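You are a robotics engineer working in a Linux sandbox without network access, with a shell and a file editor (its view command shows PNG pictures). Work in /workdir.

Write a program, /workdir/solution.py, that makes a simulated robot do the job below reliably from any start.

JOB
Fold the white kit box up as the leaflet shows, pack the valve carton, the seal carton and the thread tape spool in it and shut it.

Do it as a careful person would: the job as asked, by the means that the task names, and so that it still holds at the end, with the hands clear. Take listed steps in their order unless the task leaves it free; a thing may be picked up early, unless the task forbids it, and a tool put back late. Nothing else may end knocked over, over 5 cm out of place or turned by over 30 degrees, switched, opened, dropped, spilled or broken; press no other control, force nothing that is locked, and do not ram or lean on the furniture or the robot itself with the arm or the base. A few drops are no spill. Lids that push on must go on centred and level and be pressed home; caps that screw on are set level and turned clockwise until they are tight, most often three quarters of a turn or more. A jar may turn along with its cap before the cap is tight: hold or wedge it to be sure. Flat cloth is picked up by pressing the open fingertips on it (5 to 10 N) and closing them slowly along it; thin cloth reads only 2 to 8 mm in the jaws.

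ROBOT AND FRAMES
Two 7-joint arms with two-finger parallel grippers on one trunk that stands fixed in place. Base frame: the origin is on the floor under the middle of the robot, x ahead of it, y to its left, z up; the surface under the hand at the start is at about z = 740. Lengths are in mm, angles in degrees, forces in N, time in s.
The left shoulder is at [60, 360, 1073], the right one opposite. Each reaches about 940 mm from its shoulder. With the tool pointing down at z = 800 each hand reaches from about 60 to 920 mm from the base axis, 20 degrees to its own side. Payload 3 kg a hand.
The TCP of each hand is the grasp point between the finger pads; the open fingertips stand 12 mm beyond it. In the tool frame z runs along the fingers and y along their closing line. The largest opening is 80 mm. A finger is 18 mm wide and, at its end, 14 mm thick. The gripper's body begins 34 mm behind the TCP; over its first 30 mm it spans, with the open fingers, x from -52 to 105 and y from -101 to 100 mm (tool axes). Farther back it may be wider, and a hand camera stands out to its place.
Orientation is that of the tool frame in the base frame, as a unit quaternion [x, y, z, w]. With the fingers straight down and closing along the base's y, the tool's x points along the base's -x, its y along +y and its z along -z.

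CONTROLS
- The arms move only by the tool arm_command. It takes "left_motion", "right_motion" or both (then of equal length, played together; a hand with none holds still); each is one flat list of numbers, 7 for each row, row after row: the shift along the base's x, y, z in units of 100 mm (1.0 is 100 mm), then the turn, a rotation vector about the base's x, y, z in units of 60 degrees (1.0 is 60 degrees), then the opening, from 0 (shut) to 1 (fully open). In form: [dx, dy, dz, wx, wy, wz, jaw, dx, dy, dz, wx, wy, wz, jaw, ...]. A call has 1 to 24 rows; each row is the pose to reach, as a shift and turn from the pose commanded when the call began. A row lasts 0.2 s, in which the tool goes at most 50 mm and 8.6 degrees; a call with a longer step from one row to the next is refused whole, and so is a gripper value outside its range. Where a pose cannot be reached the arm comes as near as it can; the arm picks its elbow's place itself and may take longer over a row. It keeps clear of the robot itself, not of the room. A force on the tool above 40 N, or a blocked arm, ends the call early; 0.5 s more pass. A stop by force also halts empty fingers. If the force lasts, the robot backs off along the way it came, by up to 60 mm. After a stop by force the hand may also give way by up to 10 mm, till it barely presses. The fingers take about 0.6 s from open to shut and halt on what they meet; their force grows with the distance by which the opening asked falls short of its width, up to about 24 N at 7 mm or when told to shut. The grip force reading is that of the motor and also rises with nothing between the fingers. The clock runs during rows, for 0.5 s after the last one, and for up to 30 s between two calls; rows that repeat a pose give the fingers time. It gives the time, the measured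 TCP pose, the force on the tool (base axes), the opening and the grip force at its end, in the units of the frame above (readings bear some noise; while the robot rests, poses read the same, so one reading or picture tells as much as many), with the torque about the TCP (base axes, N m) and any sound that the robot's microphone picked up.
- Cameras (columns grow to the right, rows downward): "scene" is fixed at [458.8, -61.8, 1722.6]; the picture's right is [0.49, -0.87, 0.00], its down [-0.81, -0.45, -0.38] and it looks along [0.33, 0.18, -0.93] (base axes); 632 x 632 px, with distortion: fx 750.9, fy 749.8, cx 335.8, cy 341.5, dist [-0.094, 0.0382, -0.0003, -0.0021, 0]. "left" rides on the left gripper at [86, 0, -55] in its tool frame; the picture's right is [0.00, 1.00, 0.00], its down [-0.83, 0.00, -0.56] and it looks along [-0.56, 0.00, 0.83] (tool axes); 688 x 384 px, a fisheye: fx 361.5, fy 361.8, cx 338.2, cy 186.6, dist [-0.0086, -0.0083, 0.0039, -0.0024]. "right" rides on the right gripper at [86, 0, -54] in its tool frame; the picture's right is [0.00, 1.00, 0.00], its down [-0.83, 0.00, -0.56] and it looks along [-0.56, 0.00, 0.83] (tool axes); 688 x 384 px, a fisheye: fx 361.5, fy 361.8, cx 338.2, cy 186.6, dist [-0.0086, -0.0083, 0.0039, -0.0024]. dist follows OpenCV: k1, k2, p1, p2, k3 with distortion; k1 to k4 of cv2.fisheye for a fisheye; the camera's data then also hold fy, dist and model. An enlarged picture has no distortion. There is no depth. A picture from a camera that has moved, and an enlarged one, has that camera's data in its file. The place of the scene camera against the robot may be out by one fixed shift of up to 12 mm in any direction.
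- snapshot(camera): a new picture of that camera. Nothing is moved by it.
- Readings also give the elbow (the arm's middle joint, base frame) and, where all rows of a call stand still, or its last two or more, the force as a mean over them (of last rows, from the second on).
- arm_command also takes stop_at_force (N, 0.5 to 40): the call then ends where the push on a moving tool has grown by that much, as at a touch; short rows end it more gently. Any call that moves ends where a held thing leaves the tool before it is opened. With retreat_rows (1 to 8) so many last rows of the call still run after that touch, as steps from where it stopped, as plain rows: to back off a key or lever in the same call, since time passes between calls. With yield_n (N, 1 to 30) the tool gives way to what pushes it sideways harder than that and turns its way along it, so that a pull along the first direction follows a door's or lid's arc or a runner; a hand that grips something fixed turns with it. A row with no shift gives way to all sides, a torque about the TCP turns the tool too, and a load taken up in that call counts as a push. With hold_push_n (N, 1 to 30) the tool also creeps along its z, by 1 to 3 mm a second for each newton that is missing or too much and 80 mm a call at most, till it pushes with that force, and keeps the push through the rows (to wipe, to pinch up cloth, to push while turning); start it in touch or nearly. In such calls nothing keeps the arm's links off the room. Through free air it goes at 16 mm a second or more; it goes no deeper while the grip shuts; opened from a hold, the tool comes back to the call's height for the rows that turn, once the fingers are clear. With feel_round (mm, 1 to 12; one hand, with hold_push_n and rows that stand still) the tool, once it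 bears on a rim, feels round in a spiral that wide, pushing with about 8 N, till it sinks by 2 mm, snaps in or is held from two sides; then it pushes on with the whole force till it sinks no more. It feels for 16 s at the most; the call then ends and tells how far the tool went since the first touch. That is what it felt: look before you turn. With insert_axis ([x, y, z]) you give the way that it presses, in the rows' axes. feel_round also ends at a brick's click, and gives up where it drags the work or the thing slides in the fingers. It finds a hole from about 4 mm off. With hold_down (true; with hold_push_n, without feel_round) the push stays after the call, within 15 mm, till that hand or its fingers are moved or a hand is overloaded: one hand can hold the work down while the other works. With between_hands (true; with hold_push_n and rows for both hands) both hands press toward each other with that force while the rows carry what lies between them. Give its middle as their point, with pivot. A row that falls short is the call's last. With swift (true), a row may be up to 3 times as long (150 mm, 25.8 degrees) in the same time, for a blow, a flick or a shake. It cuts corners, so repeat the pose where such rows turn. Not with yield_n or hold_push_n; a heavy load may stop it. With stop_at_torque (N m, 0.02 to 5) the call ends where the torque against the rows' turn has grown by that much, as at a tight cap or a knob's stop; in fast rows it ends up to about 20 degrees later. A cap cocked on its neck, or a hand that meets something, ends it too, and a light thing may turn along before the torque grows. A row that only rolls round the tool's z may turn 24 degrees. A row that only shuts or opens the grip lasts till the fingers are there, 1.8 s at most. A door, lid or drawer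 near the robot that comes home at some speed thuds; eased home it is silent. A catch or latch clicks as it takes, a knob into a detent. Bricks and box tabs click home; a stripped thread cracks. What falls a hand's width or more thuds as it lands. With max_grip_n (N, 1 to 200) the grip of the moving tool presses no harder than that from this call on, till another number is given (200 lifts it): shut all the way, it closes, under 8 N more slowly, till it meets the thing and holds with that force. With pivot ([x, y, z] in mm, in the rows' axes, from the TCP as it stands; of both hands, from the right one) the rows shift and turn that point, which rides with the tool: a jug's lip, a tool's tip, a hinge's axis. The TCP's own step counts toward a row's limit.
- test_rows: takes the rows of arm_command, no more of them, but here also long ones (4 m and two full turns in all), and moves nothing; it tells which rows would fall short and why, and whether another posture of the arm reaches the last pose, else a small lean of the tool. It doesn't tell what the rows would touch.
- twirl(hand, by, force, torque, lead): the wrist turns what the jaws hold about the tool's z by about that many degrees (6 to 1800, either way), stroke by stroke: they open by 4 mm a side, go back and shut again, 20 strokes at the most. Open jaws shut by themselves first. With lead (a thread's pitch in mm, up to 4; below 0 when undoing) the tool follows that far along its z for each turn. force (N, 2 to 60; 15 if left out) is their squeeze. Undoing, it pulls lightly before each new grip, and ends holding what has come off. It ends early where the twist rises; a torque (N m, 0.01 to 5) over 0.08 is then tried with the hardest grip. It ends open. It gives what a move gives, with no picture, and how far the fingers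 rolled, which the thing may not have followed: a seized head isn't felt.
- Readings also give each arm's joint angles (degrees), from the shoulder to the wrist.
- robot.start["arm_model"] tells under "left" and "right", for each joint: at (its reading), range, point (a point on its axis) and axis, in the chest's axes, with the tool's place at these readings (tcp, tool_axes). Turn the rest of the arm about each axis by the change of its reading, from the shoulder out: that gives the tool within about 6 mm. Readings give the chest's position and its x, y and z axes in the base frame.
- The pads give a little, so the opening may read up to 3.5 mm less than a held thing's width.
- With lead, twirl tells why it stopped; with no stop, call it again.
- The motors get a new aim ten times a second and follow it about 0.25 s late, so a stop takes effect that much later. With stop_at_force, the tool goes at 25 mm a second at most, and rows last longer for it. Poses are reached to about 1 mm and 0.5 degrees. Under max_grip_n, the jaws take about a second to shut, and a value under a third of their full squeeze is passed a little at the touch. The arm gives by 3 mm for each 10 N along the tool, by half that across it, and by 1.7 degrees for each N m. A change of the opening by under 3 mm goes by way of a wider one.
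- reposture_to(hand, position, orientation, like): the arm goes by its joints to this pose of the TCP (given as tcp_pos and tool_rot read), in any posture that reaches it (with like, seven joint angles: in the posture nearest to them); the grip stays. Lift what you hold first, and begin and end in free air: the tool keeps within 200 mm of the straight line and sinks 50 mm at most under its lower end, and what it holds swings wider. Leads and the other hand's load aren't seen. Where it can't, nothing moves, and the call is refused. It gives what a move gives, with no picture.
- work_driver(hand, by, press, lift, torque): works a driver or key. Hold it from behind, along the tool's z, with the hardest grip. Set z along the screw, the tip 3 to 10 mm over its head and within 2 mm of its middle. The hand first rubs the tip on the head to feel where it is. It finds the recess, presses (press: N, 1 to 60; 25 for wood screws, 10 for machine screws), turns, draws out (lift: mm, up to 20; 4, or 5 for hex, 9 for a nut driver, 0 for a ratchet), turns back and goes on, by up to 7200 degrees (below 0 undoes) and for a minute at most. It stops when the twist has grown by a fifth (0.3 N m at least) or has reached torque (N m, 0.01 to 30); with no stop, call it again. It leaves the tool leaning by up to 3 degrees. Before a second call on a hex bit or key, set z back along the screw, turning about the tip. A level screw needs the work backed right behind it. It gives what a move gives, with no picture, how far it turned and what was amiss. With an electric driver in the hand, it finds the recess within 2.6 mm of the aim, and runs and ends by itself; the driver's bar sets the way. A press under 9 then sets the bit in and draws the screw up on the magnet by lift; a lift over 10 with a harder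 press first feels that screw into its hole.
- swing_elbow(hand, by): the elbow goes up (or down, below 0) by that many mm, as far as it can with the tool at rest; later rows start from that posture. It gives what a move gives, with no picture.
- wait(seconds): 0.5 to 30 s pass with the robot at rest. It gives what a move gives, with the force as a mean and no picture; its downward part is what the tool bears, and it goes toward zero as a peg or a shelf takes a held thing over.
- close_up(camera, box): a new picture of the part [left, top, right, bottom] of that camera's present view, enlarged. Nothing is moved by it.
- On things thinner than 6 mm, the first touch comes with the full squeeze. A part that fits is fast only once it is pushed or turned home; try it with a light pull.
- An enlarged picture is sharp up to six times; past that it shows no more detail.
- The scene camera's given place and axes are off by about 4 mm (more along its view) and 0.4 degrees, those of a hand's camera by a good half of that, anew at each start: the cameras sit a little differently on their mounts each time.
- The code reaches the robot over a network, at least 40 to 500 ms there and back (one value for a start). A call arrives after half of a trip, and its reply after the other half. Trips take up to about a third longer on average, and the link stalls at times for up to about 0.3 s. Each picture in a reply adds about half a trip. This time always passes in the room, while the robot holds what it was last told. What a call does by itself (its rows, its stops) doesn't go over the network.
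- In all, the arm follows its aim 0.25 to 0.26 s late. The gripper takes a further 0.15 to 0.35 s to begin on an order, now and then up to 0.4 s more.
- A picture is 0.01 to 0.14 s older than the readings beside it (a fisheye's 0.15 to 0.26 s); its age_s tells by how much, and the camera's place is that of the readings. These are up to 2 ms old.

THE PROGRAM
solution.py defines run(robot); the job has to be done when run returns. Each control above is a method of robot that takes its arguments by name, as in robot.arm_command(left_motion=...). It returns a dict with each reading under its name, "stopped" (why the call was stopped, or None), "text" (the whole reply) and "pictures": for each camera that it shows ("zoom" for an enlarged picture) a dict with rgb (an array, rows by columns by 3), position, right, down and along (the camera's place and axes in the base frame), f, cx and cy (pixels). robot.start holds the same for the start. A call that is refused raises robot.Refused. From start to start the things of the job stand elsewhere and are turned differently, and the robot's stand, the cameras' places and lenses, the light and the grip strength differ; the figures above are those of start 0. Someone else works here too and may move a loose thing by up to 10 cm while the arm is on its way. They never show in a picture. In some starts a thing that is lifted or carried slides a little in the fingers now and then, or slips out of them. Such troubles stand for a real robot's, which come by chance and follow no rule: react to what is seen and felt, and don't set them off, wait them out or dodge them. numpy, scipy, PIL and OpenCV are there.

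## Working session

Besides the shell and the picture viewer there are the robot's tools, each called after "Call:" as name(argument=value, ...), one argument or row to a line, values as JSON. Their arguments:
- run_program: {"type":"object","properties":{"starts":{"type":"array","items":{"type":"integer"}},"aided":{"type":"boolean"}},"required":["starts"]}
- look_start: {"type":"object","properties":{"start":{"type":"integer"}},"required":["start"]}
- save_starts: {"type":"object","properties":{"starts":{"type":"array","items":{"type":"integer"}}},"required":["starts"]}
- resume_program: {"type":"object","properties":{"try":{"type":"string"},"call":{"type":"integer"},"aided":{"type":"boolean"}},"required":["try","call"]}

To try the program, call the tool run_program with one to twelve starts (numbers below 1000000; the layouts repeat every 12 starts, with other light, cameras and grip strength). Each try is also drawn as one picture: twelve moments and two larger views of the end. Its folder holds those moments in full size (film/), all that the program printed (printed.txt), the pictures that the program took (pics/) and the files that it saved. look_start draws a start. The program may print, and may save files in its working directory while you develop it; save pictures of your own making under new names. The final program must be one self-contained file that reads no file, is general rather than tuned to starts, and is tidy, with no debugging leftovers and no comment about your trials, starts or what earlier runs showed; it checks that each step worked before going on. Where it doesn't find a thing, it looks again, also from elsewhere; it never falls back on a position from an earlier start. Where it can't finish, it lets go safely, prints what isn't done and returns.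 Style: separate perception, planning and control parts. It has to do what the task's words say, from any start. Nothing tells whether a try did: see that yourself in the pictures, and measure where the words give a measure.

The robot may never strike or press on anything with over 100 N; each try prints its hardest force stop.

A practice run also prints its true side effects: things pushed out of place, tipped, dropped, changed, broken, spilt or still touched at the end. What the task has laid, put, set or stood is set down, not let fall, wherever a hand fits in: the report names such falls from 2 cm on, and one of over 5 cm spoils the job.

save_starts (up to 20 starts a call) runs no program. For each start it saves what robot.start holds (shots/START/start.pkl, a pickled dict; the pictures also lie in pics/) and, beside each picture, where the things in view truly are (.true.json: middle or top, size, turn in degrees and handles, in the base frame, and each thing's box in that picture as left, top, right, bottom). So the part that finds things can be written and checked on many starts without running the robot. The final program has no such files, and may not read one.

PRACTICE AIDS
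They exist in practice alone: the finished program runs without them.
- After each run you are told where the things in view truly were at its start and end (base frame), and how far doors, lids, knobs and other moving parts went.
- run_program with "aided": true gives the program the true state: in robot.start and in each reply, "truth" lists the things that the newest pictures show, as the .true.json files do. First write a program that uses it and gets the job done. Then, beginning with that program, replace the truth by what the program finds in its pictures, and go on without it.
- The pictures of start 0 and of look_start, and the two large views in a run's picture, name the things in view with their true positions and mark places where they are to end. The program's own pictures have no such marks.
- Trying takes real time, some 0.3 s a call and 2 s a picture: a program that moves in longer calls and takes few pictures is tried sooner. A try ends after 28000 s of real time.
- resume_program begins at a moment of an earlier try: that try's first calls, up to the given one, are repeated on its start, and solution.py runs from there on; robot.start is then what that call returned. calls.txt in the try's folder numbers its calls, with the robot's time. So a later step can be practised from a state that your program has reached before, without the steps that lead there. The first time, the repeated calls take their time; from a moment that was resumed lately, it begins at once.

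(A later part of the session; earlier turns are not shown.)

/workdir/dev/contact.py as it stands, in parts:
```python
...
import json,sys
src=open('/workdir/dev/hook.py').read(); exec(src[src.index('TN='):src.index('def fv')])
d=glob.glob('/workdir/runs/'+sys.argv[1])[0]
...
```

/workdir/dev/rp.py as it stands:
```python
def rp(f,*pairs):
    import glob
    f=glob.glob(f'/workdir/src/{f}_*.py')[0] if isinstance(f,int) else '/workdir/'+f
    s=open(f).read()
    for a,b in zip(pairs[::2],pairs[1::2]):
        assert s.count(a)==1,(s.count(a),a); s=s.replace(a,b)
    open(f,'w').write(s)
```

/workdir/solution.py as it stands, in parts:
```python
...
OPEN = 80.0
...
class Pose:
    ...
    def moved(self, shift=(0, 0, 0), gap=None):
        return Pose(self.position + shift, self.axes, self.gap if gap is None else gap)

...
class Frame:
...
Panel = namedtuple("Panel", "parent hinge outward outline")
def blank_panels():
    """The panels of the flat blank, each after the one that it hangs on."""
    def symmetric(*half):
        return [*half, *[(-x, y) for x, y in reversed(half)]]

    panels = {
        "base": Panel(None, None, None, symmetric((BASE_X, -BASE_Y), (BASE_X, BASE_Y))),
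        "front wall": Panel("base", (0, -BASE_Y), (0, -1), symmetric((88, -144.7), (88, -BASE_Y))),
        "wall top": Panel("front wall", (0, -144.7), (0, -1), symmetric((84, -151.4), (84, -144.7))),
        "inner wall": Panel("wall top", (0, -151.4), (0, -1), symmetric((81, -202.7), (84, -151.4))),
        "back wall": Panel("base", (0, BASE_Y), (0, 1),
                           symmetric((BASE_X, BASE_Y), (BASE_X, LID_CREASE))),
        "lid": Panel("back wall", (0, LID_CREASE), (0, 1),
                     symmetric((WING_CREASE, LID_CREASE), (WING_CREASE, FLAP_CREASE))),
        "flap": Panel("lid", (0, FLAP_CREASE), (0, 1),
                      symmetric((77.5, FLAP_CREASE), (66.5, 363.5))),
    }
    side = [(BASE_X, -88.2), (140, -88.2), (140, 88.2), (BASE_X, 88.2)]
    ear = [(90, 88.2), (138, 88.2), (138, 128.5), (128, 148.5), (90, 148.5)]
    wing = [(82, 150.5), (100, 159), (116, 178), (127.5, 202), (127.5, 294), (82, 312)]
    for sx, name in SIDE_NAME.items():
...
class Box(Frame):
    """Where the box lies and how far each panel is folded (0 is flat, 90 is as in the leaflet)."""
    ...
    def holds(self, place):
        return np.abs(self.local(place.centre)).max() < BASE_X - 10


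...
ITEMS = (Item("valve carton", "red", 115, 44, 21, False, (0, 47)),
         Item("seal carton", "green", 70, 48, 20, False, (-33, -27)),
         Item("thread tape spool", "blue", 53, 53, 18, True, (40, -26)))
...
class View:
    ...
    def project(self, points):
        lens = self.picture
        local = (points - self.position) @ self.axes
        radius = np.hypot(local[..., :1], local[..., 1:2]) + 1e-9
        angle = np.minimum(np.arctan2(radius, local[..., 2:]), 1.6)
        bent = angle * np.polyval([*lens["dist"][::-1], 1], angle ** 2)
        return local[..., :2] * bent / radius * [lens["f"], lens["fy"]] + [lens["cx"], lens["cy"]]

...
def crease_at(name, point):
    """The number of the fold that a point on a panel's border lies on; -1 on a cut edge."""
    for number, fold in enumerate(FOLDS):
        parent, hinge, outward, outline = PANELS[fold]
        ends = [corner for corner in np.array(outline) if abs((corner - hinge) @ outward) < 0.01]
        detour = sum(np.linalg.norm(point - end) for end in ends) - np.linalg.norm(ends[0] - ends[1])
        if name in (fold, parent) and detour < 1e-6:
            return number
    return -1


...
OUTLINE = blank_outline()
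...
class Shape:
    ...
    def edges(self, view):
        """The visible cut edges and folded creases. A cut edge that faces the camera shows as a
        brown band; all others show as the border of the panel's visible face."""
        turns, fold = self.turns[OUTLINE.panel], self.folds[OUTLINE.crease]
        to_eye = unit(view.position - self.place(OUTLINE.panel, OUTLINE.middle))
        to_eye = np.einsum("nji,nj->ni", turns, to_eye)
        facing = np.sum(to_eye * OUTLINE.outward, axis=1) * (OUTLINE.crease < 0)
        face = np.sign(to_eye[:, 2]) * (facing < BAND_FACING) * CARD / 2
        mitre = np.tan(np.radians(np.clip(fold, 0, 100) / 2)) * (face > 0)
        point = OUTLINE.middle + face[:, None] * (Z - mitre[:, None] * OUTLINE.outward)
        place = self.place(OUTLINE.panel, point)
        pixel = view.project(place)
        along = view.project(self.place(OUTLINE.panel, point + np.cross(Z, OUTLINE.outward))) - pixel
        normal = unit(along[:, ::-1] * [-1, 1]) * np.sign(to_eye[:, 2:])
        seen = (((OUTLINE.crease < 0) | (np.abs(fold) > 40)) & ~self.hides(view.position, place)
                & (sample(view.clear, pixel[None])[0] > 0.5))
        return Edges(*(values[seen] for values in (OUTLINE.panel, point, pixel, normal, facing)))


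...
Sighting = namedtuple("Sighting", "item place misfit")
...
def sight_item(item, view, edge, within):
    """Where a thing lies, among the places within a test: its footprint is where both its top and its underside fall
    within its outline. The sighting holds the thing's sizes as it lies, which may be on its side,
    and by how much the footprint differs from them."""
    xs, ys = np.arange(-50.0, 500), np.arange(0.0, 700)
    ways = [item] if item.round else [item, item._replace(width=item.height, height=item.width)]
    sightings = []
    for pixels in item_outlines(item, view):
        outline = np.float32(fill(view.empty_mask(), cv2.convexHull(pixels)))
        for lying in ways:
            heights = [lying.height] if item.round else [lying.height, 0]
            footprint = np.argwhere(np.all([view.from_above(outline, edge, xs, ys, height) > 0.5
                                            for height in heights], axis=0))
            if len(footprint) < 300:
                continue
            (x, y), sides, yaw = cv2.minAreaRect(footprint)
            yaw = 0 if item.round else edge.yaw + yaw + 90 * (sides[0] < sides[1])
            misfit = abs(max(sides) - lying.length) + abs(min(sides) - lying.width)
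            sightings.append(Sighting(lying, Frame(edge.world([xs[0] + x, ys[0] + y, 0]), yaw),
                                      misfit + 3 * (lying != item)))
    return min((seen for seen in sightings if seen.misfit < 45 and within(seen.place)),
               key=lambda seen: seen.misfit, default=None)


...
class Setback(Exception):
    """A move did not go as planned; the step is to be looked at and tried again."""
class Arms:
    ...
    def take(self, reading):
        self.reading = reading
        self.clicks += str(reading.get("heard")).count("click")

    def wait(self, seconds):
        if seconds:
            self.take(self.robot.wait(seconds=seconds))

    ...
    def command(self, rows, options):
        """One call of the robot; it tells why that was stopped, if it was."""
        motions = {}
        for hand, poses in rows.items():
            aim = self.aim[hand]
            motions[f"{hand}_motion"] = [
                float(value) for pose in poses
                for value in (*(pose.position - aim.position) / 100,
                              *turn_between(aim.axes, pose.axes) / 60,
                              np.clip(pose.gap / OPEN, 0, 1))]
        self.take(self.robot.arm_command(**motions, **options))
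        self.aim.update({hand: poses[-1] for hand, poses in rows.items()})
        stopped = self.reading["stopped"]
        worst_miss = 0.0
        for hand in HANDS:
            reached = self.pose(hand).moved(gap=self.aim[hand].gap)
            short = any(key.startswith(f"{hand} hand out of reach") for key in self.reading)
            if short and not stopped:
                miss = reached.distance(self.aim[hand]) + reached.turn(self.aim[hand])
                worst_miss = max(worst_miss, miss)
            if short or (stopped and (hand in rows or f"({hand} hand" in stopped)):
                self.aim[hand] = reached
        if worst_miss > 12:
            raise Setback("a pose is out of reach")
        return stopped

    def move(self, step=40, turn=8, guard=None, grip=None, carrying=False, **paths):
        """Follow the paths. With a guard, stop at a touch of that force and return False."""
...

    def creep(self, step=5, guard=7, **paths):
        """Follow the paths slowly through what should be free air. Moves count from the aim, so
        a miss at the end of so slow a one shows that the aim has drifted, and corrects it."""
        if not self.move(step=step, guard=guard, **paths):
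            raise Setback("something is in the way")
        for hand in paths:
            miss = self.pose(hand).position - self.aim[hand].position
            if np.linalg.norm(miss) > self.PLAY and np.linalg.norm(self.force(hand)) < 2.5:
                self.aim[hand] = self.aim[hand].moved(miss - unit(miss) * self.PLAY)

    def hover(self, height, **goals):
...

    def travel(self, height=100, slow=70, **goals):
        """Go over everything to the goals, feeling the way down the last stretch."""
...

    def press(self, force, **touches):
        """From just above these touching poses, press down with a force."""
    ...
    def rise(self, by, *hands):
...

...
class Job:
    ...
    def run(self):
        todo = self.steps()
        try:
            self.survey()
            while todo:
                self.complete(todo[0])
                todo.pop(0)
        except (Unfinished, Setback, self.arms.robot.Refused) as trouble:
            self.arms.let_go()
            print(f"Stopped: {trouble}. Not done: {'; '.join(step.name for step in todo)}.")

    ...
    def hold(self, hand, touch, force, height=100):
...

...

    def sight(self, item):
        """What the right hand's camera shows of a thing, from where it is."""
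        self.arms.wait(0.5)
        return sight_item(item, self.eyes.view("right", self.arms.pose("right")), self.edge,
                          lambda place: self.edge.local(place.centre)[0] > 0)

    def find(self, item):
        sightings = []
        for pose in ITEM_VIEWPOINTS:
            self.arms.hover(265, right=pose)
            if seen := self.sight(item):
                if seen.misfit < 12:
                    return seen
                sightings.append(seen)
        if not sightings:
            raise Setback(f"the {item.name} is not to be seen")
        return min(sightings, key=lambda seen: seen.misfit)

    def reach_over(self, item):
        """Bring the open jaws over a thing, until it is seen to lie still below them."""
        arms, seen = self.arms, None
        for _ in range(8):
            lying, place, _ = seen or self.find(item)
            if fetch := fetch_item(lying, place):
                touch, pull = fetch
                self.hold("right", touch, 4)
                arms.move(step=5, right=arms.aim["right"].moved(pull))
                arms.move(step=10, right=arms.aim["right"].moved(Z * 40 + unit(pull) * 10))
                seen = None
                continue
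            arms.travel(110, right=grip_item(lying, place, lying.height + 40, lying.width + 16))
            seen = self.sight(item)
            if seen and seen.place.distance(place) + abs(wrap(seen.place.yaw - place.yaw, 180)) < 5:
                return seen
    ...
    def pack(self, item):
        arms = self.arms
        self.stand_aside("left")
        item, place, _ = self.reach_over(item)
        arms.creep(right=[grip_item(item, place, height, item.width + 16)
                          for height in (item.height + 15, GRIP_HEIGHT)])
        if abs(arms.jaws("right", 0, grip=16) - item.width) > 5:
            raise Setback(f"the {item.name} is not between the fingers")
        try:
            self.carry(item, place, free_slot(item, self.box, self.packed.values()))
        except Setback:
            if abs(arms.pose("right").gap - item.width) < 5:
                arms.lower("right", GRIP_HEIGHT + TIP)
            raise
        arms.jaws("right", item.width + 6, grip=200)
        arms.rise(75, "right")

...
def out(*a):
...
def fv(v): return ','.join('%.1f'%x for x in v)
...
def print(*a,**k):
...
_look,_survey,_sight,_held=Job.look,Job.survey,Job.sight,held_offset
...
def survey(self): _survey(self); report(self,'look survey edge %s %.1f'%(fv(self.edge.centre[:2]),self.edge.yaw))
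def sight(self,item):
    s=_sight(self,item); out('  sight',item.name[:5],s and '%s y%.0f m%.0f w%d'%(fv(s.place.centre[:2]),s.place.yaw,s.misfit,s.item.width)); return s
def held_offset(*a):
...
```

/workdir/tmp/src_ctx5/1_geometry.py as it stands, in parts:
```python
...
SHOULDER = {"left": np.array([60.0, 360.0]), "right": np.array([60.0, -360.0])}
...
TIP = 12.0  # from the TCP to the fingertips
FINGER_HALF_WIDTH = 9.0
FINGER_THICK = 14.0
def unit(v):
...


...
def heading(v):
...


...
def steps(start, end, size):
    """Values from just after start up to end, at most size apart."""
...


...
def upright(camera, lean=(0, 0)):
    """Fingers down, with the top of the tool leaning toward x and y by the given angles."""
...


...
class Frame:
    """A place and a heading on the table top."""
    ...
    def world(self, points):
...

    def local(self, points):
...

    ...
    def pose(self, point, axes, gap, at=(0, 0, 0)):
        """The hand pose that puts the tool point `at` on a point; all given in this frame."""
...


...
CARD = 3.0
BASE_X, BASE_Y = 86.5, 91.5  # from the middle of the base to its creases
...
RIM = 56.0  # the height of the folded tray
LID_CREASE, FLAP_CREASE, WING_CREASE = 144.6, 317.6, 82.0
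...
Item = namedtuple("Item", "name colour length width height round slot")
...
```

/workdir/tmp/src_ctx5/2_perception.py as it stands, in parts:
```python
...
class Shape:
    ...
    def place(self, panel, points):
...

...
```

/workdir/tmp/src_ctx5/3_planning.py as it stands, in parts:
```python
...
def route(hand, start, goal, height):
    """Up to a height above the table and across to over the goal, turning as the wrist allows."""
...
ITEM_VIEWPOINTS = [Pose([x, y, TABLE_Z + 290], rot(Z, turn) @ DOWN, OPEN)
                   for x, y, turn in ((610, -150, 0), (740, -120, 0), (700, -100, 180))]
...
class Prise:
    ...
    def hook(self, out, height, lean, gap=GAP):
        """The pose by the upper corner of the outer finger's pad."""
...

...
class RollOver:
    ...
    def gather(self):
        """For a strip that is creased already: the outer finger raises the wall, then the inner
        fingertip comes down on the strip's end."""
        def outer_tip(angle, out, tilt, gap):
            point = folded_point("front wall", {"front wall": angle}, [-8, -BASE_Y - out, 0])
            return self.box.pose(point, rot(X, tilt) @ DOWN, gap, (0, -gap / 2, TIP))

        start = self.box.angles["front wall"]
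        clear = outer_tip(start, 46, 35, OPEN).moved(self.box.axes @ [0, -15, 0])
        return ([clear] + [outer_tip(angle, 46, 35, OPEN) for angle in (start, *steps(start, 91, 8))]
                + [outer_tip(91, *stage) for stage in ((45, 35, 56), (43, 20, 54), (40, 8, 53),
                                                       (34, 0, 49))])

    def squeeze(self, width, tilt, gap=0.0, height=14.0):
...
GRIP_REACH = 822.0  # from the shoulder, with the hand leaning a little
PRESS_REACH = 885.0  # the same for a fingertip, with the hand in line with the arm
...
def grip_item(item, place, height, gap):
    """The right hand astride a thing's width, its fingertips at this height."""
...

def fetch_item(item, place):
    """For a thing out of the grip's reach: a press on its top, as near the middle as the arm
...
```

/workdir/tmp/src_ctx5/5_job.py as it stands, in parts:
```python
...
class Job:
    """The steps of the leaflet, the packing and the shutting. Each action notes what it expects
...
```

```bash
cd /workdir && grep -h "survey edge" runs/061*/log.txt | awk '{printf "%s %s; ",$4,$5}'; echo; ./P - <<'E'
from rp import rp
rp(3,'''def fetch_item(item, place):
    """For a thing out of the grip's reach: a press on its top, as near the middle as the arm
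    reaches, and the shift by which to draw it in."""
    inward = SHOULDER["right"] - place.centre[:2]
    beyond = np.linalg.norm(inward) - GRIP_REACH
    if beyond <= 0:
        return None
    grid = np.linspace(-1, 1, 15)
    top = np.array([(a * (item.length / 2 - 6), b * (item.width / 2 - 6), 0)
                    for a in grid for b in grid if not item.round or np.hypot(a, b) <= 1])
    reach = np.linalg.norm(place.world(top)[:, :2] - SHOULDER["right"], axis=1)
    best = np.argmin(10 * np.maximum(reach, PRESS_REACH) + np.linalg.norm(top, axis=1))
    spot = Frame(place.world(top[best]), heading(-inward))
    axes = upright(X, (-np.interp(reach[best], [PRESS_REACH - 35, PRESS_REACH], [30, 46]), 0))
    return (spot.pose(Z * item.height, axes, 0, (-FINGER_HALF_WIDTH, 0, TIP)),
            -spot.axes[:, 0] * (beyond + 8))


def free_slot(item, box, packed):
    """Where in the tray a thing and the fingers beside it have room, as near its own slot as may
    be. The others are normally in theirs, but one that slipped from the fingers can lie anywhere."""
    def rectangle(thing, place):
        half = np.array([(1, 1, 0), (1, -1, 0), (-1, -1, 0), (-1, 1, 0)]) / 2
        return box.local(place.world(half * [thing.length, thing.width, 0]))[:, :2]

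    inside = 82
    floor = np.pad(np.ones((2 * inside - 1,) * 2, np.uint8), 1)
    for seen in packed:
        cv2.fillPoly(floor, [np.int32(rectangle(seen.item, seen.place) + inside)], 0)
    y, x = np.mgrid[-inside:inside + 1, -inside:inside + 1]
    taken = (((abs(x) <= item.length / 2) & (abs(y) <= item.width / 2))
             | ((abs(x) <= FINGER_HALF_WIDTH) & (abs(y) <= item.width / 2 + FINGER_THICK - 6)))
    room = cv2.erode(cv2.distanceTransform(floor, cv2.DIST_L2, 3), np.uint8(taken))
    best = np.argmax(np.minimum(room, 4) - np.hypot(x - item.slot[0], y - item.slot[1]) / 50)
    return Frame(box.world([x.flat[best], y.flat[best], 0]), box.yaw)
''','''def lattice(length, width, pitch):
    """Points that cover a rectangle about the origin."""
    xs, ys = (np.linspace(-side / 2, side / 2, 2 * int(np.ceil(side / 2 / pitch)) + 1)
              for side in (length, width))
    return np.array([(x, y, 0.0) for x in xs for y in ys])


def footprint(item, pitch, inset=0.0):
    points = lattice(item.length - 2 * inset, item.width - 2 * inset, pitch)
    return points[item.distance(points) < 1 - inset]


def clearance(points, sightings):
    """For each set of points, how far it keeps from the things seen; below 0 within one."""
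    return np.min([np.full(points.shape[:-1], np.inf)]
                  + [item.distance(place.local(points)) for item, place, _ in sightings],
                  axis=(0, -1))


def shift_for_grip(item, place, others, edge):
    """The shortest shift over the table that brings a thing within the grip's reach and gives the
    fingers room beside it, without running it into the others. None if it lies well as it is."""
    body = place.world(footprint(item, 12))
    jaws = place.world(lattice(2 * FINGER_HALF_WIDTH, item.width + JAW_PLAY + 2 * FINGER_THICK, 9))
    if reach(place.centre) <= GRIP_REACH and clearance(jaws, others) > 2:
        return None
    shifts = lattice(240, 240, 4)
    goals = place.centre + shifts
    lacks = [reach(goals) - GRIP_REACH + 8, 40 - edge.local(goals)[:, :2].min(axis=1),
             9 - clearance(jaws + shifts[:, None], others),
             *[(4 - clearance(body + shifts[:, None] * share, others)) / 4
               for share in steps(0, 1, 0.25)]]
    return shifts[np.argmin(np.linalg.norm(shifts, axis=1) + 20 * np.maximum(lacks, 0).sum(axis=0))]


def press_item(item, place):
    """A fingertip on a thing's top, as near its middle as the arm reaches."""
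    top = place.world(footprint(item, 4, inset=6))
    point = top[np.argmin(10 * np.maximum(reach(top), PRESS_REACH)
                          + np.linalg.norm(top - place.centre, axis=1))]
    spot = Frame(point, heading(point[:2] - SHOULDER["right"]))
    lean = np.interp(reach(point), [PRESS_REACH - 35, PRESS_REACH], [30, 46])
    return spot.pose(Z * item.height, upright(X, (-lean, 0)), 0, (-FINGER_HALF_WIDTH, 0, TIP))


def free_slot(item, box, packed):
    """Where in the tray a thing and the fingers beside it have room, as near its own slot as may
    be. The others are normally in theirs, but one that left the fingers can lie anywhere."""
    spots = lattice(120, 120, 2)
    taken = spots[:, None] + np.vstack([
        footprint(item, 9), lattice(2 * FINGER_HALF_WIDTH, item.width + JAW_PLAY, 9)])
    room = np.minimum(clearance(box.world(taken), packed),
                      WING_CREASE - np.abs(taken).max(axis=(1, 2)))
    astray = np.linalg.norm(spots[:, :2] - item.slot, axis=1)
    return Frame(box.world(spots[np.argmax(np.minimum(room, 4) - astray / 50)]), box.yaw)
''',
'''LOWEST_IN_TRAY = 12.0  # of the fingertips, with the gripper's body clear of the rim

''','''LOWEST_IN_TRAY = 12.0  # of the fingertips, with the gripper's body clear of the rim
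JAW_PLAY = 16.0  # by which the jaws open wider than a thing


def reach(points):
    return np.linalg.norm(points[..., :2] - SHOULDER["right"], axis=-1)

''',
'''    inward = SHOULDER["right"] - place.centre[:2]
    lean = unit(inward) * np.interp(np.linalg.norm(inward), [GRIP_REACH - 40, GRIP_REACH], [0, 10])
''','''    inward = unit(SHOULDER["right"] - place.centre[:2])
    lean = inward * np.interp(reach(place.centre), [GRIP_REACH - 40, GRIP_REACH], [0, 10])
''')
rp(1,'''Item = namedtuple("Item", "name colour length width height round slot")
''','''class Item(namedtuple("Item", "name colour length width height round slot")):
    """A thing's looks and sizes, and its place in the tray."""

    def distance(self, points):
        """How far points in the thing's own frame lie outside its footprint."""
        if self.round:
            return np.linalg.norm(points[..., :2], axis=-1) - self.width / 2
        return np.max(np.abs(points[..., :2]) - [self.length / 2, self.width / 2], axis=-1)


''',
'''         Item("thread tape spool", "blue", 53, 53, 18, True, (40, -26)))
''','''         Item("thread tape spool", "blue", 53, 53, 18, True, (40, -26)))
FOLDED_TRAY = Item("tray", "white", 2 * (BASE_X + CARD), 2 * (BASE_Y + CARD), RIM, False, None)
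''')
E
grep -n "reach\b" src/*.py | grep -v '"""' | cut -c1-140 | head -40
```

```text
533.8,-344.0 0.3; 533.5,-292.0 0.2; 534.9,-344.0 0.2; 529.9,-344.0 -0.2; 534.6,-344.0 0.3; 535.2,-344.0 0.2; 534.4,-344.0 0.3; 534.7,-344.0 0.3; 533.6,-344.0 0.4; 533.0,-340.0 0.2; 531.7,-348.0 0.1; 534.0,-344.0 0.2; 
src/2_perception.py:213:def measure_edges(view, edges, reach):
src/2_perception.py:215:    offsets = np.arange(-reach - 1, reach + 1.1, 0.5)
src/2_perception.py:219:    best = np.arange(len(peaks)), np.argmax(peaks / (1 + (offsets[2:-2] / reach) ** 2 / 2), axis=1)
src/2_perception.py:281:        def misfit(values, found, reach):
src/2_perception.py:286:                misses.append(weight * miss / np.hypot(1, 3 * miss / reach))
src/2_perception.py:291:        for reach in (6, 4, 3, 2):
src/2_perception.py:293:            found = [(view, edges, *measure_edges(view, edges, reach))
src/2_perception.py:295:            values = least_squares(misfit, values, args=(found, reach), max_nfev=6).x
src/3_planning.py:7:WORK_Y = 160.0  # where both arms reach all of the box
src/3_planning.py:247:def reach(points):
src/3_planning.py:254:    lean = inward * np.interp(reach(place.centre), [GRIP_REACH - 40, GRIP_REACH], [0, 10])
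src/3_planning.py:283:    if reach(place.centre) <= GRIP_REACH and clearance(jaws, others) > 2:
src/3_planning.py:287:    lacks = [reach(goals) - GRIP_REACH + 8, 40 - edge.local(goals)[:, :2].min(axis=1),
src/3_planning.py:297:    point = top[np.argmin(10 * np.maximum(reach(top), PRESS_REACH)
src/3_planning.py:300:    lean = np.interp(reach(point), [PRESS_REACH - 35, PRESS_REACH], [30, 46])
src/4_control.py:69:            short = any(key.startswith(f"{hand} hand out of reach") for key in self.reading)
src/4_control.py:76:            raise Setback("a pose is out of reach")
src/5_job.py:378:        raise Setback(f"the {item.name} does not lie still within reach")
```

```bash
cd /workdir && sed -i -E '/^def reach\(points\)/s/reach/stretch/; s/\breach\((place\.centre|goals|top|point)\)/stretch(\1)/g' src/3_planning.py && ./P - <<'E'
from rp import rp
rp(3,'''def stretch(points):
''','''def stretch(points):
    """How far the right arm has to reach out."""
''',
'''fingers room beside it, without running it into the others. None if it lies well as it is."""''','''fingers room beside it, without running it into the others."""''',
'''clearance(jaws, others) > 2:
        return None''','''clearance(jaws, others) > 2:
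        return np.zeros(3)''',
'''        return ([clear] + [outer_tip(angle, 46, 35, OPEN) for angle in (start, *steps(start, 91, 8))]
                + [outer_tip(91, *stage) for stage in ((45, 35, 56), (43, 20, 54), (40, 8, 53),
                                                       (34, 0, 49))])
''','''        raising = [outer_tip(angle, 46, 35, OPEN) for angle in (start, *steps(start, 91, 8))]
        hooking = [outer_tip(91, *stage)
                   for stage in ((45, 35, 56), (43, 20, 54), (40, 8, 53), (34, 0, 49))]
        return [clear, *raising, *hooking]
''')
rp(1,'''        "wall top": Panel("front wall", (0, -144.7), (0, -1), symmetric((84, -151.4), (84, -144.7))),
        "inner wall": Panel("wall top", (0, -151.4), (0, -1), symmetric((81, -202.7), (84, -151.4))),
''','''        "wall top": Panel("front wall", (0, -144.7), (0, -1),
                          symmetric((84, -151.4), (84, -144.7))),
        "inner wall": Panel("wall top", (0, -151.4), (0, -1),
                            symmetric((81, -202.7), (84, -151.4))),
''')
rp(2,'''        ends = [corner for corner in np.array(outline) if abs((corner - hinge) @ outward) < 0.01]
        detour = sum(np.linalg.norm(point - end) for end in ends) - np.linalg.norm(ends[0] - ends[1])
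''','''        a, b = (corner for corner in np.array(outline) if abs((corner - hinge) @ outward) < 0.01)
        detour = np.linalg.norm(point - a) + np.linalg.norm(point - b) - np.linalg.norm(a - b)
''',
'''        along = view.project(self.place(OUTLINE.panel, point + np.cross(Z, OUTLINE.outward))) - pixel
        normal = unit(along[:, ::-1] * [-1, 1]) * np.sign(to_eye[:, 2:])
''','''        onward = view.project(self.place(OUTLINE.panel, point + np.cross(Z, OUTLINE.outward)))
        normal = unit((onward - pixel)[:, ::-1] * [-1, 1]) * np.sign(to_eye[:, 2:])
''',
'''    """Where a thing lies, among the places within a test: its footprint is where both its top and its underside fall
    within its outline. The sighting holds the thing's sizes as it lies, which may be on its side,
    and by how much the footprint differs from them."""
''','''    """Where a thing lies, among the places that `within` accepts. Its footprint is where both its
    top and its underside fall inside its outline. The sighting holds the thing's sizes as it lies,
    which may be on its side, and by how much the footprint differs from them."""
''')
rp(4,'''    def creep(self, step=5, guard=7, **paths):''','''    def creep(self, step=5, guard=7, **paths):''',
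'''        self.take(self.robot.arm_command(**motions, **options))
''','''        try:
            self.take(self.robot.arm_command(**motions, **options))
        except self.robot.Refused as refusal:
            raise Setback(f"a move was refused: {refusal}") from refusal
''')
rp(5,'''except (Unfinished, Setback, self.arms.robot.Refused) as trouble''','''except (Unfinished, Setback, self.arms.robot.Refused) as trouble''',
'''    def sight(self, item):
        """What the right hand's camera shows of a thing, from where it is."""
        self.arms.wait(0.5)
        return sight_item(item, self.eyes.view("right", self.arms.pose("right")), self.edge,
                          lambda place: self.edge.local(place.centre)[0] > 0)

    def find(self, item):
        sightings = []
        for pose in ITEM_VIEWPOINTS:
            self.arms.hover(265, right=pose)
            if seen := self.sight(item):
                if seen.misfit < 12:
                    return seen
                sightings.append(seen)
        if not sightings:
            raise Setback(f"the {item.name} is not to be seen")
        return min(sightings, key=lambda seen: seen.misfit)

    def reach_over(self, item):
        """Bring the open jaws over a thing, until it is seen to lie still below them."""
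        arms, seen = self.arms, None
        for _ in range(8):
            lying, place, _ = seen or self.find(item)
            if fetch := fetch_item(lying, place):
                touch, pull = fetch
                self.hold("right", touch, 4)
                arms.move(step=5, right=arms.aim["right"].moved(pull))
                arms.move(step=10, right=arms.aim["right"].moved(Z * 40 + unit(pull) * 10))
                seen = None
                continue
            arms.travel(110, right=grip_item(lying, place, lying.height + 40, lying.width + 16))
            seen = self.sight(item)
''','''    def sight(self):
        """What the right hand's camera shows, from where it is, of the things still to pack."""
        def on_table(place):
            return self.edge.local(place.centre)[0] > 0

        self.arms.wait(0.5)
        view = self.eyes.view("right", self.arms.pose("right"))
        return {item: seen for item in ITEMS if item not in self.packed
                and (seen := sight_item(item, view, self.edge, on_table))}

    def find(self, item):
        """The sighting of a thing, and those of all that could be in the way of the fingers."""
        looks = []
        for pose in ITEM_VIEWPOINTS:
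            self.arms.hover(265, right=pose)
            if item in (things := self.sight()):
                looks.append(things)
                if things[item].misfit < 12:
                    break
        if not looks:
            raise Setback(f"the {item.name} is not to be seen")
        things = min(looks, key=lambda things: things[item].misfit)
        seen = things.pop(item)
        tray = [] if self.box.holds(seen.place) else [Sighting(FOLDED_TRAY, self.box, 0)]
        return seen, [*things.values(), *tray]

    def drag_item(self, touch, shift):
        """The fingertip feels its way down, since the thing may lie on another."""
        arms = self.arms
        arms.travel(right=touch.moved(Z * 30))
        arms.move(step=3, guard=4, right=touch)
        arms.press(4, right=arms.aim["right"])
        arms.move(step=5, right=arms.aim["right"].moved(shift))
        arms.rise(40, "right")

    def reach_over(self, item):
        """Bring the open jaws over a thing, until it is seen to lie still below them."""
        seen, others = None, []
        for _ in range(8):
            if not seen:
                seen, others = self.find(item)
            lying, place, _ = seen
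            shift = shift_for_grip(lying, place, others, self.edge)
            if shift.any():
                self.drag_item(press_item(lying, place), shift)
                seen = None
                continue
            over = grip_item(lying, place, lying.height + 40, lying.width + JAW_PLAY)
            self.arms.travel(110, right=over)
            seen = self.sight().get(item)
''',
'''grip_item(item, place, height, item.width + 16)''','''grip_item(item, place, height, item.width + JAW_PLAY)''')
import re
h=open('/workdir/dev/hook.py').read()
h=h.replace('''def sight(self,item):
    s=_sight(self,item); out('  sight',item.name[:5],s and '%s y%.0f m%.0f w%d'%(fv(s.place.centre[:2]),s.place.yaw,s.misfit,s.item.width)); return s''','''def sight(self):
    S=_sight(self); out('  sight',*['%s %s y%.0f m%.0f w%d;'%(i.name[0],fv(s.place.centre[:2]),s.place.yaw,s.misfit,s.item.width) for i,s in S.items()]); return S''')
open('/workdir/dev/hook.py','w').write(h)
E
grep -n "def grip_item" -A8 src/3_planning.py; ./B final && ./P - <<'E'
import time,json,glob
from solution import *
edge=Frame((533,-344),0); tray=Sighting(FOLDED_TRAY,Frame((576,146),3),0)
for d in sorted(glob.glob('/workdir/runs/061*')):
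    T={}
    for l in open(d+'/rec.jsonl'):
        for t in json.loads(l)['r'].get('truth') or []: T.setdefault(t['name'],t)
        if all(i.name in T for i in ITEMS): break
    S=[Sighting(i,Frame(T[i.name]['centre'],T[i.name]['yaw']),0) for i in ITEMS]
    o=[]
    for k,s in enumerate(S):
        t=time.time(); sh=shift_for_grip(s.item,s.place,S[k+1:]+[tray],edge)
        o.append('%s gap %.0f shift %s (%.2fs)'%(s.item.name[0],clearance(s.place.world(footprint(s.item,3)),S[k+1:]+[tray]),sh[:2],time.time()-t))
    print(d[-3:],*o)
b=Box((576,146),3); P=[]
for i in ITEMS:
    t=time.time(); f=free_slot(i,b,P); print(b.local(f.centre),time.time()-t); P.append(Sighting(i,f,0))
P=[Sighting(ITEMS[0],Frame(b.world([0,0,0]),40),0)]
for i in ITEMS[1:]:
    f=free_slot(i,b,P); print(b.local(f.centre)); P.append(Sighting(i,f,0))
E
```

```text
253:def grip_item(item, place, height, gap):
254-    """The right hand astride a thing's width, its fingertips at this height."""
255-    inward = unit(SHOULDER["right"] - place.centre[:2])
256-    lean = inward * np.interp(stretch(place.centre), [GRIP_REACH - 40, GRIP_REACH], [0, 10])
257-    camera = rot(Z, wrap(place.yaw, 180, 50)) @ -X
258-    return Frame(place.centre, 0).pose([0, 0, height], upright(camera, lean), gap, (0, 0, TIP))
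259-
260-
261-def lattice(length, width, pitch):
132 v gap 55 shift [-48. -24.] (0.20s) s gap 76 shift [0. 0.] (0.00s) t gap 222 shift [0. 0.] (0.00s)
133 v gap 21 shift [-12. -20.] (0.19s) s gap 25 shift [0. 0.] (0.00s) t gap 188 shift [0. 0.] (0.00s)
134 v gap 42 shift [-32.  -8.] (0.18s) s gap 64 shift [0. 0.] (0.00s) t gap 185 shift [0. 0.] (0.00s)
135 v gap 54 shift [0. 0.] (0.00s) s gap 23 shift [0. 0.] (0.00s) t gap 223 shift [0. 0.] (0.00s)
136 v gap 47 shift [0. 0.] (0.00s) s gap 54 shift [0. 0.] (0.00s) t gap 218 shift [0. 0.] (0.00s)
137 v gap 34 shift [0. 0.] (0.00s) s gap 41 shift [0. 0.] (0.00s) t gap 217 shift [0. 0.] (0.00s)
138 v gap 27 shift [0. 0.] (0.00s) s gap 118 shift [0. 0.] (0.00s) t gap 254 shift [0. 0.] (0.00s)
139 v gap 53 shift [0. 0.] (0.00s) s gap 72 shift [0. 0.] (0.00s) t gap 183 shift [0. 0.] (0.00s)
140 v gap 37 shift [-12.  -4.] (0.19s) s gap 58 shift [0. 0.] (0.00s) t gap 198 shift [0. 0.] (0.00s)
141 v gap 73 shift [-36. -16.] (0.19s) s gap 121 shift [0. 0.] (0.00s) t gap 166 shift [0. 0.] (0.00s)
142 v gap 50 shift [0. 0.] (0.00s) s gap 35 shift [0. 0.] (0.00s) t gap 187 shift [0. 0.] (0.00s)
143 v gap 62 shift [-28. -12.] (0.19s) s gap 97 shift [0. 0.] (0.00s) t gap 212 shift [0. 0.] (0.00s)
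[-5.59883764e-14  4.60000000e+01  0.00000000e+00] 0.035947561264038086
[-34. -28.   0.] 0.03574800491333008
[ 40. -26.   0.] 0.03820037841796875
[-44.  48.   0.]
[ 48. -38.   0.]
```

```bash
cd /workdir && cat >> dev/hook.py <<'E'
if 'DROPS' in globals():
    _carry=Job.carry
    def carry(self,item,place,slot):
        todo=DROPS.get(item.name[0])
        if not todo: return _carry(self,item,place,slot)
        x,y,yaw,h=todo[0]; arms=self.arms
        arms.move(step=15,carrying=True,right=grip_item(item,place,45,0))
        arms.move(step=25,carrying=True,right=route('right',arms.aim['right'],grip_item(item,Frame((x,y),yaw),78,0),90))
        arms.move(step=5,guard=4,right=grip_item(item,Frame((x,y),yaw),h,0))
        todo.pop(0); arms.jaws('right',item.width+8,grip=200); arms.rise(40,'right'); raise Setback('TEST DROP')
    Job.carry=carry
E
./B run=61@136 step=15 last=17 "DROPS={'v':[(760,-150,120,78)],'s':[(640,-140,10,10)],'t':[(600,-20,0,40)]}"
```

```text
resume 061_start136 286
```

Call:
resume_program(
  try="061_start136",
  call=286,
  aided=true,
)

```text
start 136: the program ran to its end; ended at 1233 s after 213 calls; force stops 0; side effects: none; picture: runs/063_start136/film.png
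truly, at the start (base frame, mm): white kit box middle [666.0, 99.0, 741.0], turned 2.0 degrees; valve carton middle [850.0, -210.0, 750.0], turned -75.0 degrees; white kit box inside top [666.0, 101.0, 743.0], turned 2.0 degrees; seal carton middle [740.0, -174.0, 750.0], turned -72.0 degrees; thread tape spool middle [636.0, -191.0, 749.0], turned -74.0 degrees; white kit box left back ear middle [548.0, 212.0, 741.0], turned to 0.0 degrees (shut 90.0, open 0.0); white kit box back wall middle [661.0, 217.0, 741.0], turned to 0.0 degrees (shut 90.0, open 0.0); white kit box left side middle [553.0, 95.0, 741.0], turned to -0.0 degrees (shut 90.0, open 0.0); white kit box left lid wing middle [554.0, 330.0, 741.0], turned to 0.0 degrees (shut 90.0, open 0.0); white kit box lid middle [657.0, 330.0, 741.0], turned to -0.0 degrees (shut 90.0, open 0.0); white kit box right back ear middle [774.0, 221.0, 741.0], turned to 0.0 degrees (shut 90.0, open 0.0); white kit box right side middle [779.0, 103.0, 741.0], turned to -0.0 degrees (shut 90.0, open 0.0); white kit box left front ear middle [557.0, -23.0, 741.0], turned to -0.0 degrees (shut 90.0, open 0.0); white kit box right lid wing middle [760.0, 337.0, 741.0], turned to 0.0 degrees (shut 90.0, open 0.0); white kit box front wall middle [670.0, -19.0, 741.0], turned to -0.0 degrees (shut 90.0, open 0.0); white kit box lid flap middle [653.0, 438.0, 741.0], turned to -0.0 degrees (shut 90.0, open 0.0)
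truly, at the end (base frame, mm): white kit box middle [576.0, 144.0, 741.0], turned 3.0 degrees; valve carton middle [571.0, 192.0, 753.0], turned -177.0 degrees; white kit box inside top [576.0, 146.0, 743.0], turned 3.0 degrees; seal carton middle [544.0, 115.0, 753.0], turned -177.0 degrees; thread tape spool middle [620.0, 121.0, 752.0], turned -70.0 degrees; white kit box lid flap middle [560.0, 425.0, 881.0], turned to 68.3 degrees (shut 90.0, open 0.0); white kit box left lid wing middle [469.0, 344.0, 830.0], turned to 49.8 degrees (shut 90.0, open 0.0); white kit box lid middle [564.0, 355.0, 814.0], turned to -0.9 degrees (shut 90.0, open 0.0); white kit box right lid wing middle [659.0, 355.0, 830.0], turned to 49.9 degrees (shut 90.0, open 0.0); white kit box wall top middle [581.0, 56.0, 795.0], turned to 82.0 degrees (shut 90.0, open 0.0); white kit box front wall middle [581.0, 53.0, 768.0], turned to 89.5 degrees (shut 90.0, open 0.0); white kit box inner wall middle [581.0, 60.0, 769.0], turned to 97.2 degrees (shut 90.0, open 0.0); white kit box left back ear middle [513.0, 231.0, 768.0], turned to 85.6 degrees (shut 90.0, open 0.0); white kit box back wall middle [569.0, 258.0, 756.0], turned to 32.0 degrees (shut 90.0, open 0.0); white kit box right back ear middle [628.0, 238.0, 768.0], turned to 85.9 degrees (shut 90.0, open 0.0); white kit box left side middle [489.0, 139.0, 768.0], turned to 89.6 degrees (shut 90.0, open 0.0)
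truly, parts that move: white kit box left back ear turns from 90 (shut) to 0 (open) degrees: 0 at the start, 0 to 85.6 on the way, 85.6 at the end; white kit box back wall turns from 90 (shut) to 0 (open) degrees: 0 at the start, 0 to 32 on the way, 32 at the end; white kit box left side turns from 90 (shut) to 0 (open) degrees: -0 at the start, -0 to 89.6 on the way, 89.6 at the end; white kit box left lid wing turns from 90 (shut) to 0 (open) degrees: 0 at the start, 0 to 49.8 on the way, 49.8 at the end; white kit box lid turns from 90 (shut) to 0 (open) degrees: -0 at the start, -0.9 to -0 on the way, -0.9 at the end; white kit box right back ear turns from 90 (shut) to 0 (open) degrees: 0 at the start, 0 to 85.9 on the way, 85.9 at the end; white kit box right side turns from 90 (shut) to 0 (open) degrees: -0 at the start, -0 to 90.1 on the way, 90.1 at the end; white kit box left front ear turns from 90 (shut) to 0 (open) degrees: -0 at the start, -0 to 89.6 on the way, 89.6 at the end
Setback in the step 'pack the valve carton': TEST DROP
Setback in the step 'pack the valve carton': there is nothing under the fingers
Setback in the step 'pack the seal carton': TEST DROP
Setback in the step 'pack the seal carton': stopped in row 3 (right hand): the held thing left the tool; the commanded pose is now the measured one
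Setback in the step 'pack the thread tape spool': TEST DROP
```

```bash
cd /workdir && ./L 63 | grep -vE "\|l( e[-0-9.,]*)? \|r( e[-0-9.,]*)? \| ?$" | cut -c1-150 | tail -n +16 | head -90
```

```text
  drag_item:4 #320 |l |r |  STOP row 9 (right hand): the force on the tool changed by as much as was asked; the
  drag_item:5 #321 |l |r F0.6,-1.4,3.2 |
  sight v 788.5,-151.2 y111 m14 w44; s 739.2,-174.7 y110 m3 w48; t 635.8,-190.5 y0 m2 w53;
  sight v 785.9,-151.7 y111 m6 w44; s 745.0,-166.0 y109 m32 w48;
  drag_item:3 #331 |l |r g8.2 |
  drag_item:4 #335 |l |r |  STOP row 9 (right hand): the force on the tool changed by as much as was asked; the
  drag_item:5 #336 |l |r | valve 782,-149,750 y-71 t0
PRINT Setback in the step 'pack the valve carton': there is nothing under the fingers
look 575.1,145.9 3.4  sup 0.94  ERR -0.6,-0.0,0.1 WT+7
  sight v 783.6,-149.1 y110 m2 w44; s 739.8,-174.8 y109 m2 w48; t 635.8,-190.5 y0 m2 w53;
  drag_item:5 #356 |l |r F0.5,-1.8,3.4 |
  drag_item:6 #357 |l |r F-2.6,-0.9,4.5 | valve 806,-146,750 y-70 t0
  sight v 808.1,-145.8 y110 m3 w44; s 741.3,-173.9 y109 m2 w48; t 635.8,-190.5 y0 m2 w53;
  sight v 807.4,-144.9 y110 m1 w44; s 740.6,-173.3 y109 m1 w48; t 637.2,-191.2 y0 m5 w53;
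  pack:6 #369 |l |r g43.3 | valve 808,-145,751 y-70 t0
  carry:4 #370 |l |r g43.3 | valve 806,-146,788 y-70 t0
  carry:5 #371 |l |r g43.3 | valve 571,193,819 y-176 t0
  held -0.5,-0.0,0.0
  carry:16 #374 |l |r g43.3 |
  carry:17 #375 |l |r g43.3 | valve 571,193,755 y-177 t0
  pack:14 #376 |l |r | valve 571,193,753 y-177 t0
look 575.1,145.9 3.4  sup 0.93 v@0,45 ERR -0.7,0.0,0.1 WT+8
== 16 pack the seal carton #379
  sight s 741.2,-174.0 y109 m2 w48; t 635.8,-190.5 y0 m2 w53;
  sight s 740.6,-173.3 y109 m1 w48; t 637.3,-191.0 y0 m2 w53;
  pack:6 #392 |l |r g46.7 |
  carry:4 #393 |l |r g46.7 | seal  739,-175,787 y-71 t0
  carry:5 #394 |l |r g46.7 | seal  640,-138,818 y-170 t0
  carry:6 #395 |l |r g46.7 | seal  639,-141,759 y-170 t0  STOP row 14 (right hand): the force on the tool changed by as much as was asked; the
  carry:7 #396 |l |r | seal  639,-140,750 y-170 t0 threa 637,-194,749 y-73 t0
PRINT Setback in the step 'pack the seal carton': TEST DROP
look 575.5,145.7 3.4  sup 0.93 v@0,49 ERR -0.3,-0.2,0.1 WT+8
  sight s 640.2,-140.8 y10 m4 w48; t 636.8,-194.5 y0 m2 w53;
  drag_item:5 #412 |l e-4.6,1.7,-0.1 |r F0.7,0.0,3.9 |
  drag_item:6 #413 |l e-4.6,1.8,-0.1 |r F0.3,-0.6,4.3 | seal  643,-113,750 y-170 t0
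  sight s 643.1,-113.0 y10 m3 w48; t 636.8,-194.5 y0 m2 w53;
  sight s 642.3,-112.8 y10 m1 w48; t 636.8,-194.0 y0 m1 w53;
  pack:6 #425 |l e-4.3,1.7,-0.2 |r g47.1 |
  carry:4 #426 |l e-4.3,1.6,-0.2 |r g22.4 | seal  639,-112,750 y-170 t0  STOP row 3 (right hand): the held thing left the tool; the commanded pose is 
PRINT Setback in the step 'pack the seal carton': stopped in row 3 (right hand): the held thing left the tool; the commanded pose is now the measured 
look 575.3,145.8 3.4  sup 0.93 v@0,49 ERR -0.4,-0.1,0.1 WT+8
  sight s 640.2,-112.3 y9 m3 w48; t 636.8,-193.5 y0 m2 w53;
  sight s 639.8,-112.2 y10 m1 w48; t 636.9,-193.7 y0 m0 w53;
  pack:6 #443 |l e-3.1,2.0,2.5 |r g47.0 |
  carry:4 #444 |l e-3.0,2.0,2.4 |r g47.0 | seal  640,-112,786 y-170 t0
  carry:5 #445 |l e-3.0,1.7,2.5 |r g47.0 | seal  542,117,816 y-176 t0
  held -1.0,-0.1,-0.0
  carry:16 #448 |l e-3.1,2.0,2.5 |r g47.0 |
  carry:17 #449 |l e-3.1,1.9,2.5 |r g47.0 | seal  544,116,753 y-177 t0  STOP row 14 (right hand): the force on the tool changed by as much as was aske
look 575.5,145.5 3.5  sup 0.94 v@0,49 s@-30,-24 ERR -0.2,0.0,0.1 WT+8
== 17 pack the thread tape spool #453
  sight t 636.8,-194.0 y0 m1 w53;
  sight t 636.3,-194.0 y0 m0 w53;
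  pack:6 #466 |l e-2.9,1.0,3.4 |r g51.6 |
  carry:4 #467 |l e-2.8,0.9,3.3 |r g51.6 | threa 638,-194,783 y-73 t0
  carry:5 #468 |l e-3.0,0.9,3.5 |r g51.5 | threa 599,-19,818 y-73 t0
  carry:6 #469 |l e-3.0,1.0,3.4 |r g51.5 | threa 601,-21,779 y-73 t0
  carry:7 #470 |l e-2.9,1.0,3.4 |r | threa 599,-23,749 y-73 t0
PRINT Setback in the step 'pack the thread tape spool': TEST DROP
look 575.4,145.5 3.5  sup 0.93 v@0,49 s@-31,-24 ERR -0.3,0.1,0.1 WT+7
  sight t 598.6,-24.1 y0 m3 w53;
  sight t 598.4,-23.7 y0 m1 w53;
  pack:4 #486 |l |r F-0.7,1.0,4.4 |
  pack:6 #487 |l |r F0.3,-1.5,4.9 g52.1 |
  carry:4 #488 |l |r g52.1 | threa 599,-25,784 y-74 t1
  carry:5 #489 |l |r g52.1 | threa 617,122,817 y-70 t1
  held -2.5,-0.2,-0.0
  carry:16 #492 |l |r g52.1 | threa 620,123,817 y-70 t1
  carry:17 #493 |l |r F1.3,0.8,1.8 g52.1 | threa 620,121,752 y-70 t1
  pack:14 #494 |l |r | white 576,144,741 y3 t0
look 575.6,144.5 3.4  sup 0.92 v@0,49 s@-30,-24 t@44,-25 ERR -0.3,0.1,0.2 WT+7
```

```bash
cd /workdir && ./P - <<'E'
from rp import rp
rp(1,'''FOLDED_TRAY = Item("tray", "white", 2 * (BASE_X + CARD), 2 * (BASE_Y + CARD), RIM, False, None)
''','')
rp(3,'''JAW_PLAY = 16.0  # by which the jaws open wider than a thing
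''','''JAW_PLAY = 16.0  # by which the jaws open wider than a thing
BERTH = 60.0  # that low fingertips give the tray, so that the gripper's body clears its rim
TRAY_BERTH = Item("tray", "white", 2 * (BASE_X + BERTH), 2 * (BASE_Y + BERTH), RIM, False, None)
''')
rp(5,'FOLDED_TRAY','TRAY_BERTH')
E
./B run=61@136 step=15 last=20 "DROPS={'v':[(668,75,30,78)],'s':[(560,160,10,78)],'t':[(610,45,0,78)]}"
```

```text
resume 061_start136 286
```

Call:
resume_program(
  try="061_start136",
  call=286,
  aided=true,
)

```text
start 136: the program ran to its end; ended at 1336 s after 232 calls; force stops 0; side effects: kit seals was dropped, not set down; seal carton was let fall 5 cm into its place; picture: runs/064_start136/film.png
truly, at the start (base frame, mm): white kit box middle [666.0, 99.0, 741.0], turned 2.0 degrees; valve carton middle [850.0, -210.0, 750.0], turned -75.0 degrees; white kit box inside top [666.0, 101.0, 743.0], turned 2.0 degrees; seal carton middle [740.0, -174.0, 750.0], turned -72.0 degrees; thread tape spool middle [636.0, -191.0, 749.0], turned -74.0 degrees; white kit box left back ear middle [548.0, 212.0, 741.0], turned to 0.0 degrees (shut 90.0, open 0.0); white kit box back wall middle [661.0, 217.0, 741.0], turned to 0.0 degrees (shut 90.0, open 0.0); white kit box left side middle [553.0, 95.0, 741.0], turned to -0.0 degrees (shut 90.0, open 0.0); white kit box left lid wing middle [554.0, 330.0, 741.0], turned to 0.0 degrees (shut 90.0, open 0.0); white kit box lid middle [657.0, 330.0, 741.0], turned to -0.0 degrees (shut 90.0, open 0.0); white kit box right back ear middle [774.0, 221.0, 741.0], turned to 0.0 degrees (shut 90.0, open 0.0); white kit box right side middle [779.0, 103.0, 741.0], turned to -0.0 degrees (shut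 90.0, open 0.0); white kit box left front ear middle [557.0, -23.0, 741.0], turned to -0.0 degrees (shut 90.0, open 0.0); white kit box right lid wing middle [760.0, 337.0, 741.0], turned to 0.0 degrees (shut 90.0, open 0.0); white kit box front wall middle [670.0, -19.0, 741.0], turned to -0.0 degrees (shut 90.0, open 0.0); white kit box lid flap middle [653.0, 438.0, 741.0], turned to -0.0 degrees (shut 90.0, open 0.0)
truly, at the end (base frame, mm): white kit box wall top middle [645.0, -21.0, 795.0], turned to 81.8 degrees (shut 90.0, open 0.0); white kit box front wall middle [645.0, -24.0, 768.0], turned to 89.5 degrees (shut 90.0, open 0.0); white kit box inner wall middle [645.0, -17.0, 769.0], turned to 97.3 degrees (shut 90.0, open 0.0); white kit box lid flap middle [645.0, -13.0, 768.0], turned to 87.0 degrees (shut 90.0, open 0.0); white kit box back wall middle [645.0, 160.0, 768.0], turned to 88.6 degrees (shut 90.0, open 0.0); white kit box lid middle [645.0, 74.0, 792.0], turned to 93.0 degrees (shut 90.0, open 0.0); white kit box left lid wing middle [562.0, 71.0, 771.0], turned to 88.0 degrees (shut 90.0, open 0.0); white kit box left side middle [558.0, 67.0, 768.0], turned to 89.6 degrees (shut 90.0, open 0.0); white kit box right lid wing middle [728.0, 72.0, 771.0], turned to 88.0 degrees (shut 90.0, open 0.0); white kit box right side middle [732.0, 68.0, 768.0], turned to 89.8 degrees (shut 90.0, open 0.0)
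truly, parts that move: white kit box left back ear turns from 90 (shut) to 0 (open) degrees: 0 at the start, 0 to 90 on the way, 89.5 at the end; white kit box back wall turns from 90 (shut) to 0 (open) degrees: 0 at the start, 0 to 90.5 on the way, 88.6 at the end; white kit box left side turns from 90 (shut) to 0 (open) degrees: -0 at the start, -0 to 89.6 on the way, 89.6 at the end; white kit box left lid wing turns from 90 (shut) to 0 (open) degrees: 0 at the start, 0 to 101.7 on the way, 88 at the end; white kit box lid turns from 90 (shut) to 0 (open) degrees: -0 at the start, -1.2 to 93 on the way, 93 at the end; white kit box right back ear turns from 90 (shut) to 0 (open) degrees: 0 at the start, 0 to 90 on the way, 89.5 at the end; white kit box right side turns from 90 (shut) to 0 (open) degrees: -0 at the start, -0 to 90.1 on the way, 89.8 at the end; white kit box left front ear turns from 90 (shut) to 0 (open) degrees: -0 at the start, -0 to 89.6 on the way, 89.6 at the end
Setback in the step 'pack the valve carton': TEST DROP
Setback in the step 'pack the seal carton': TEST DROP
Setback in the step 'pack the thread tape spool': TEST DROP
```

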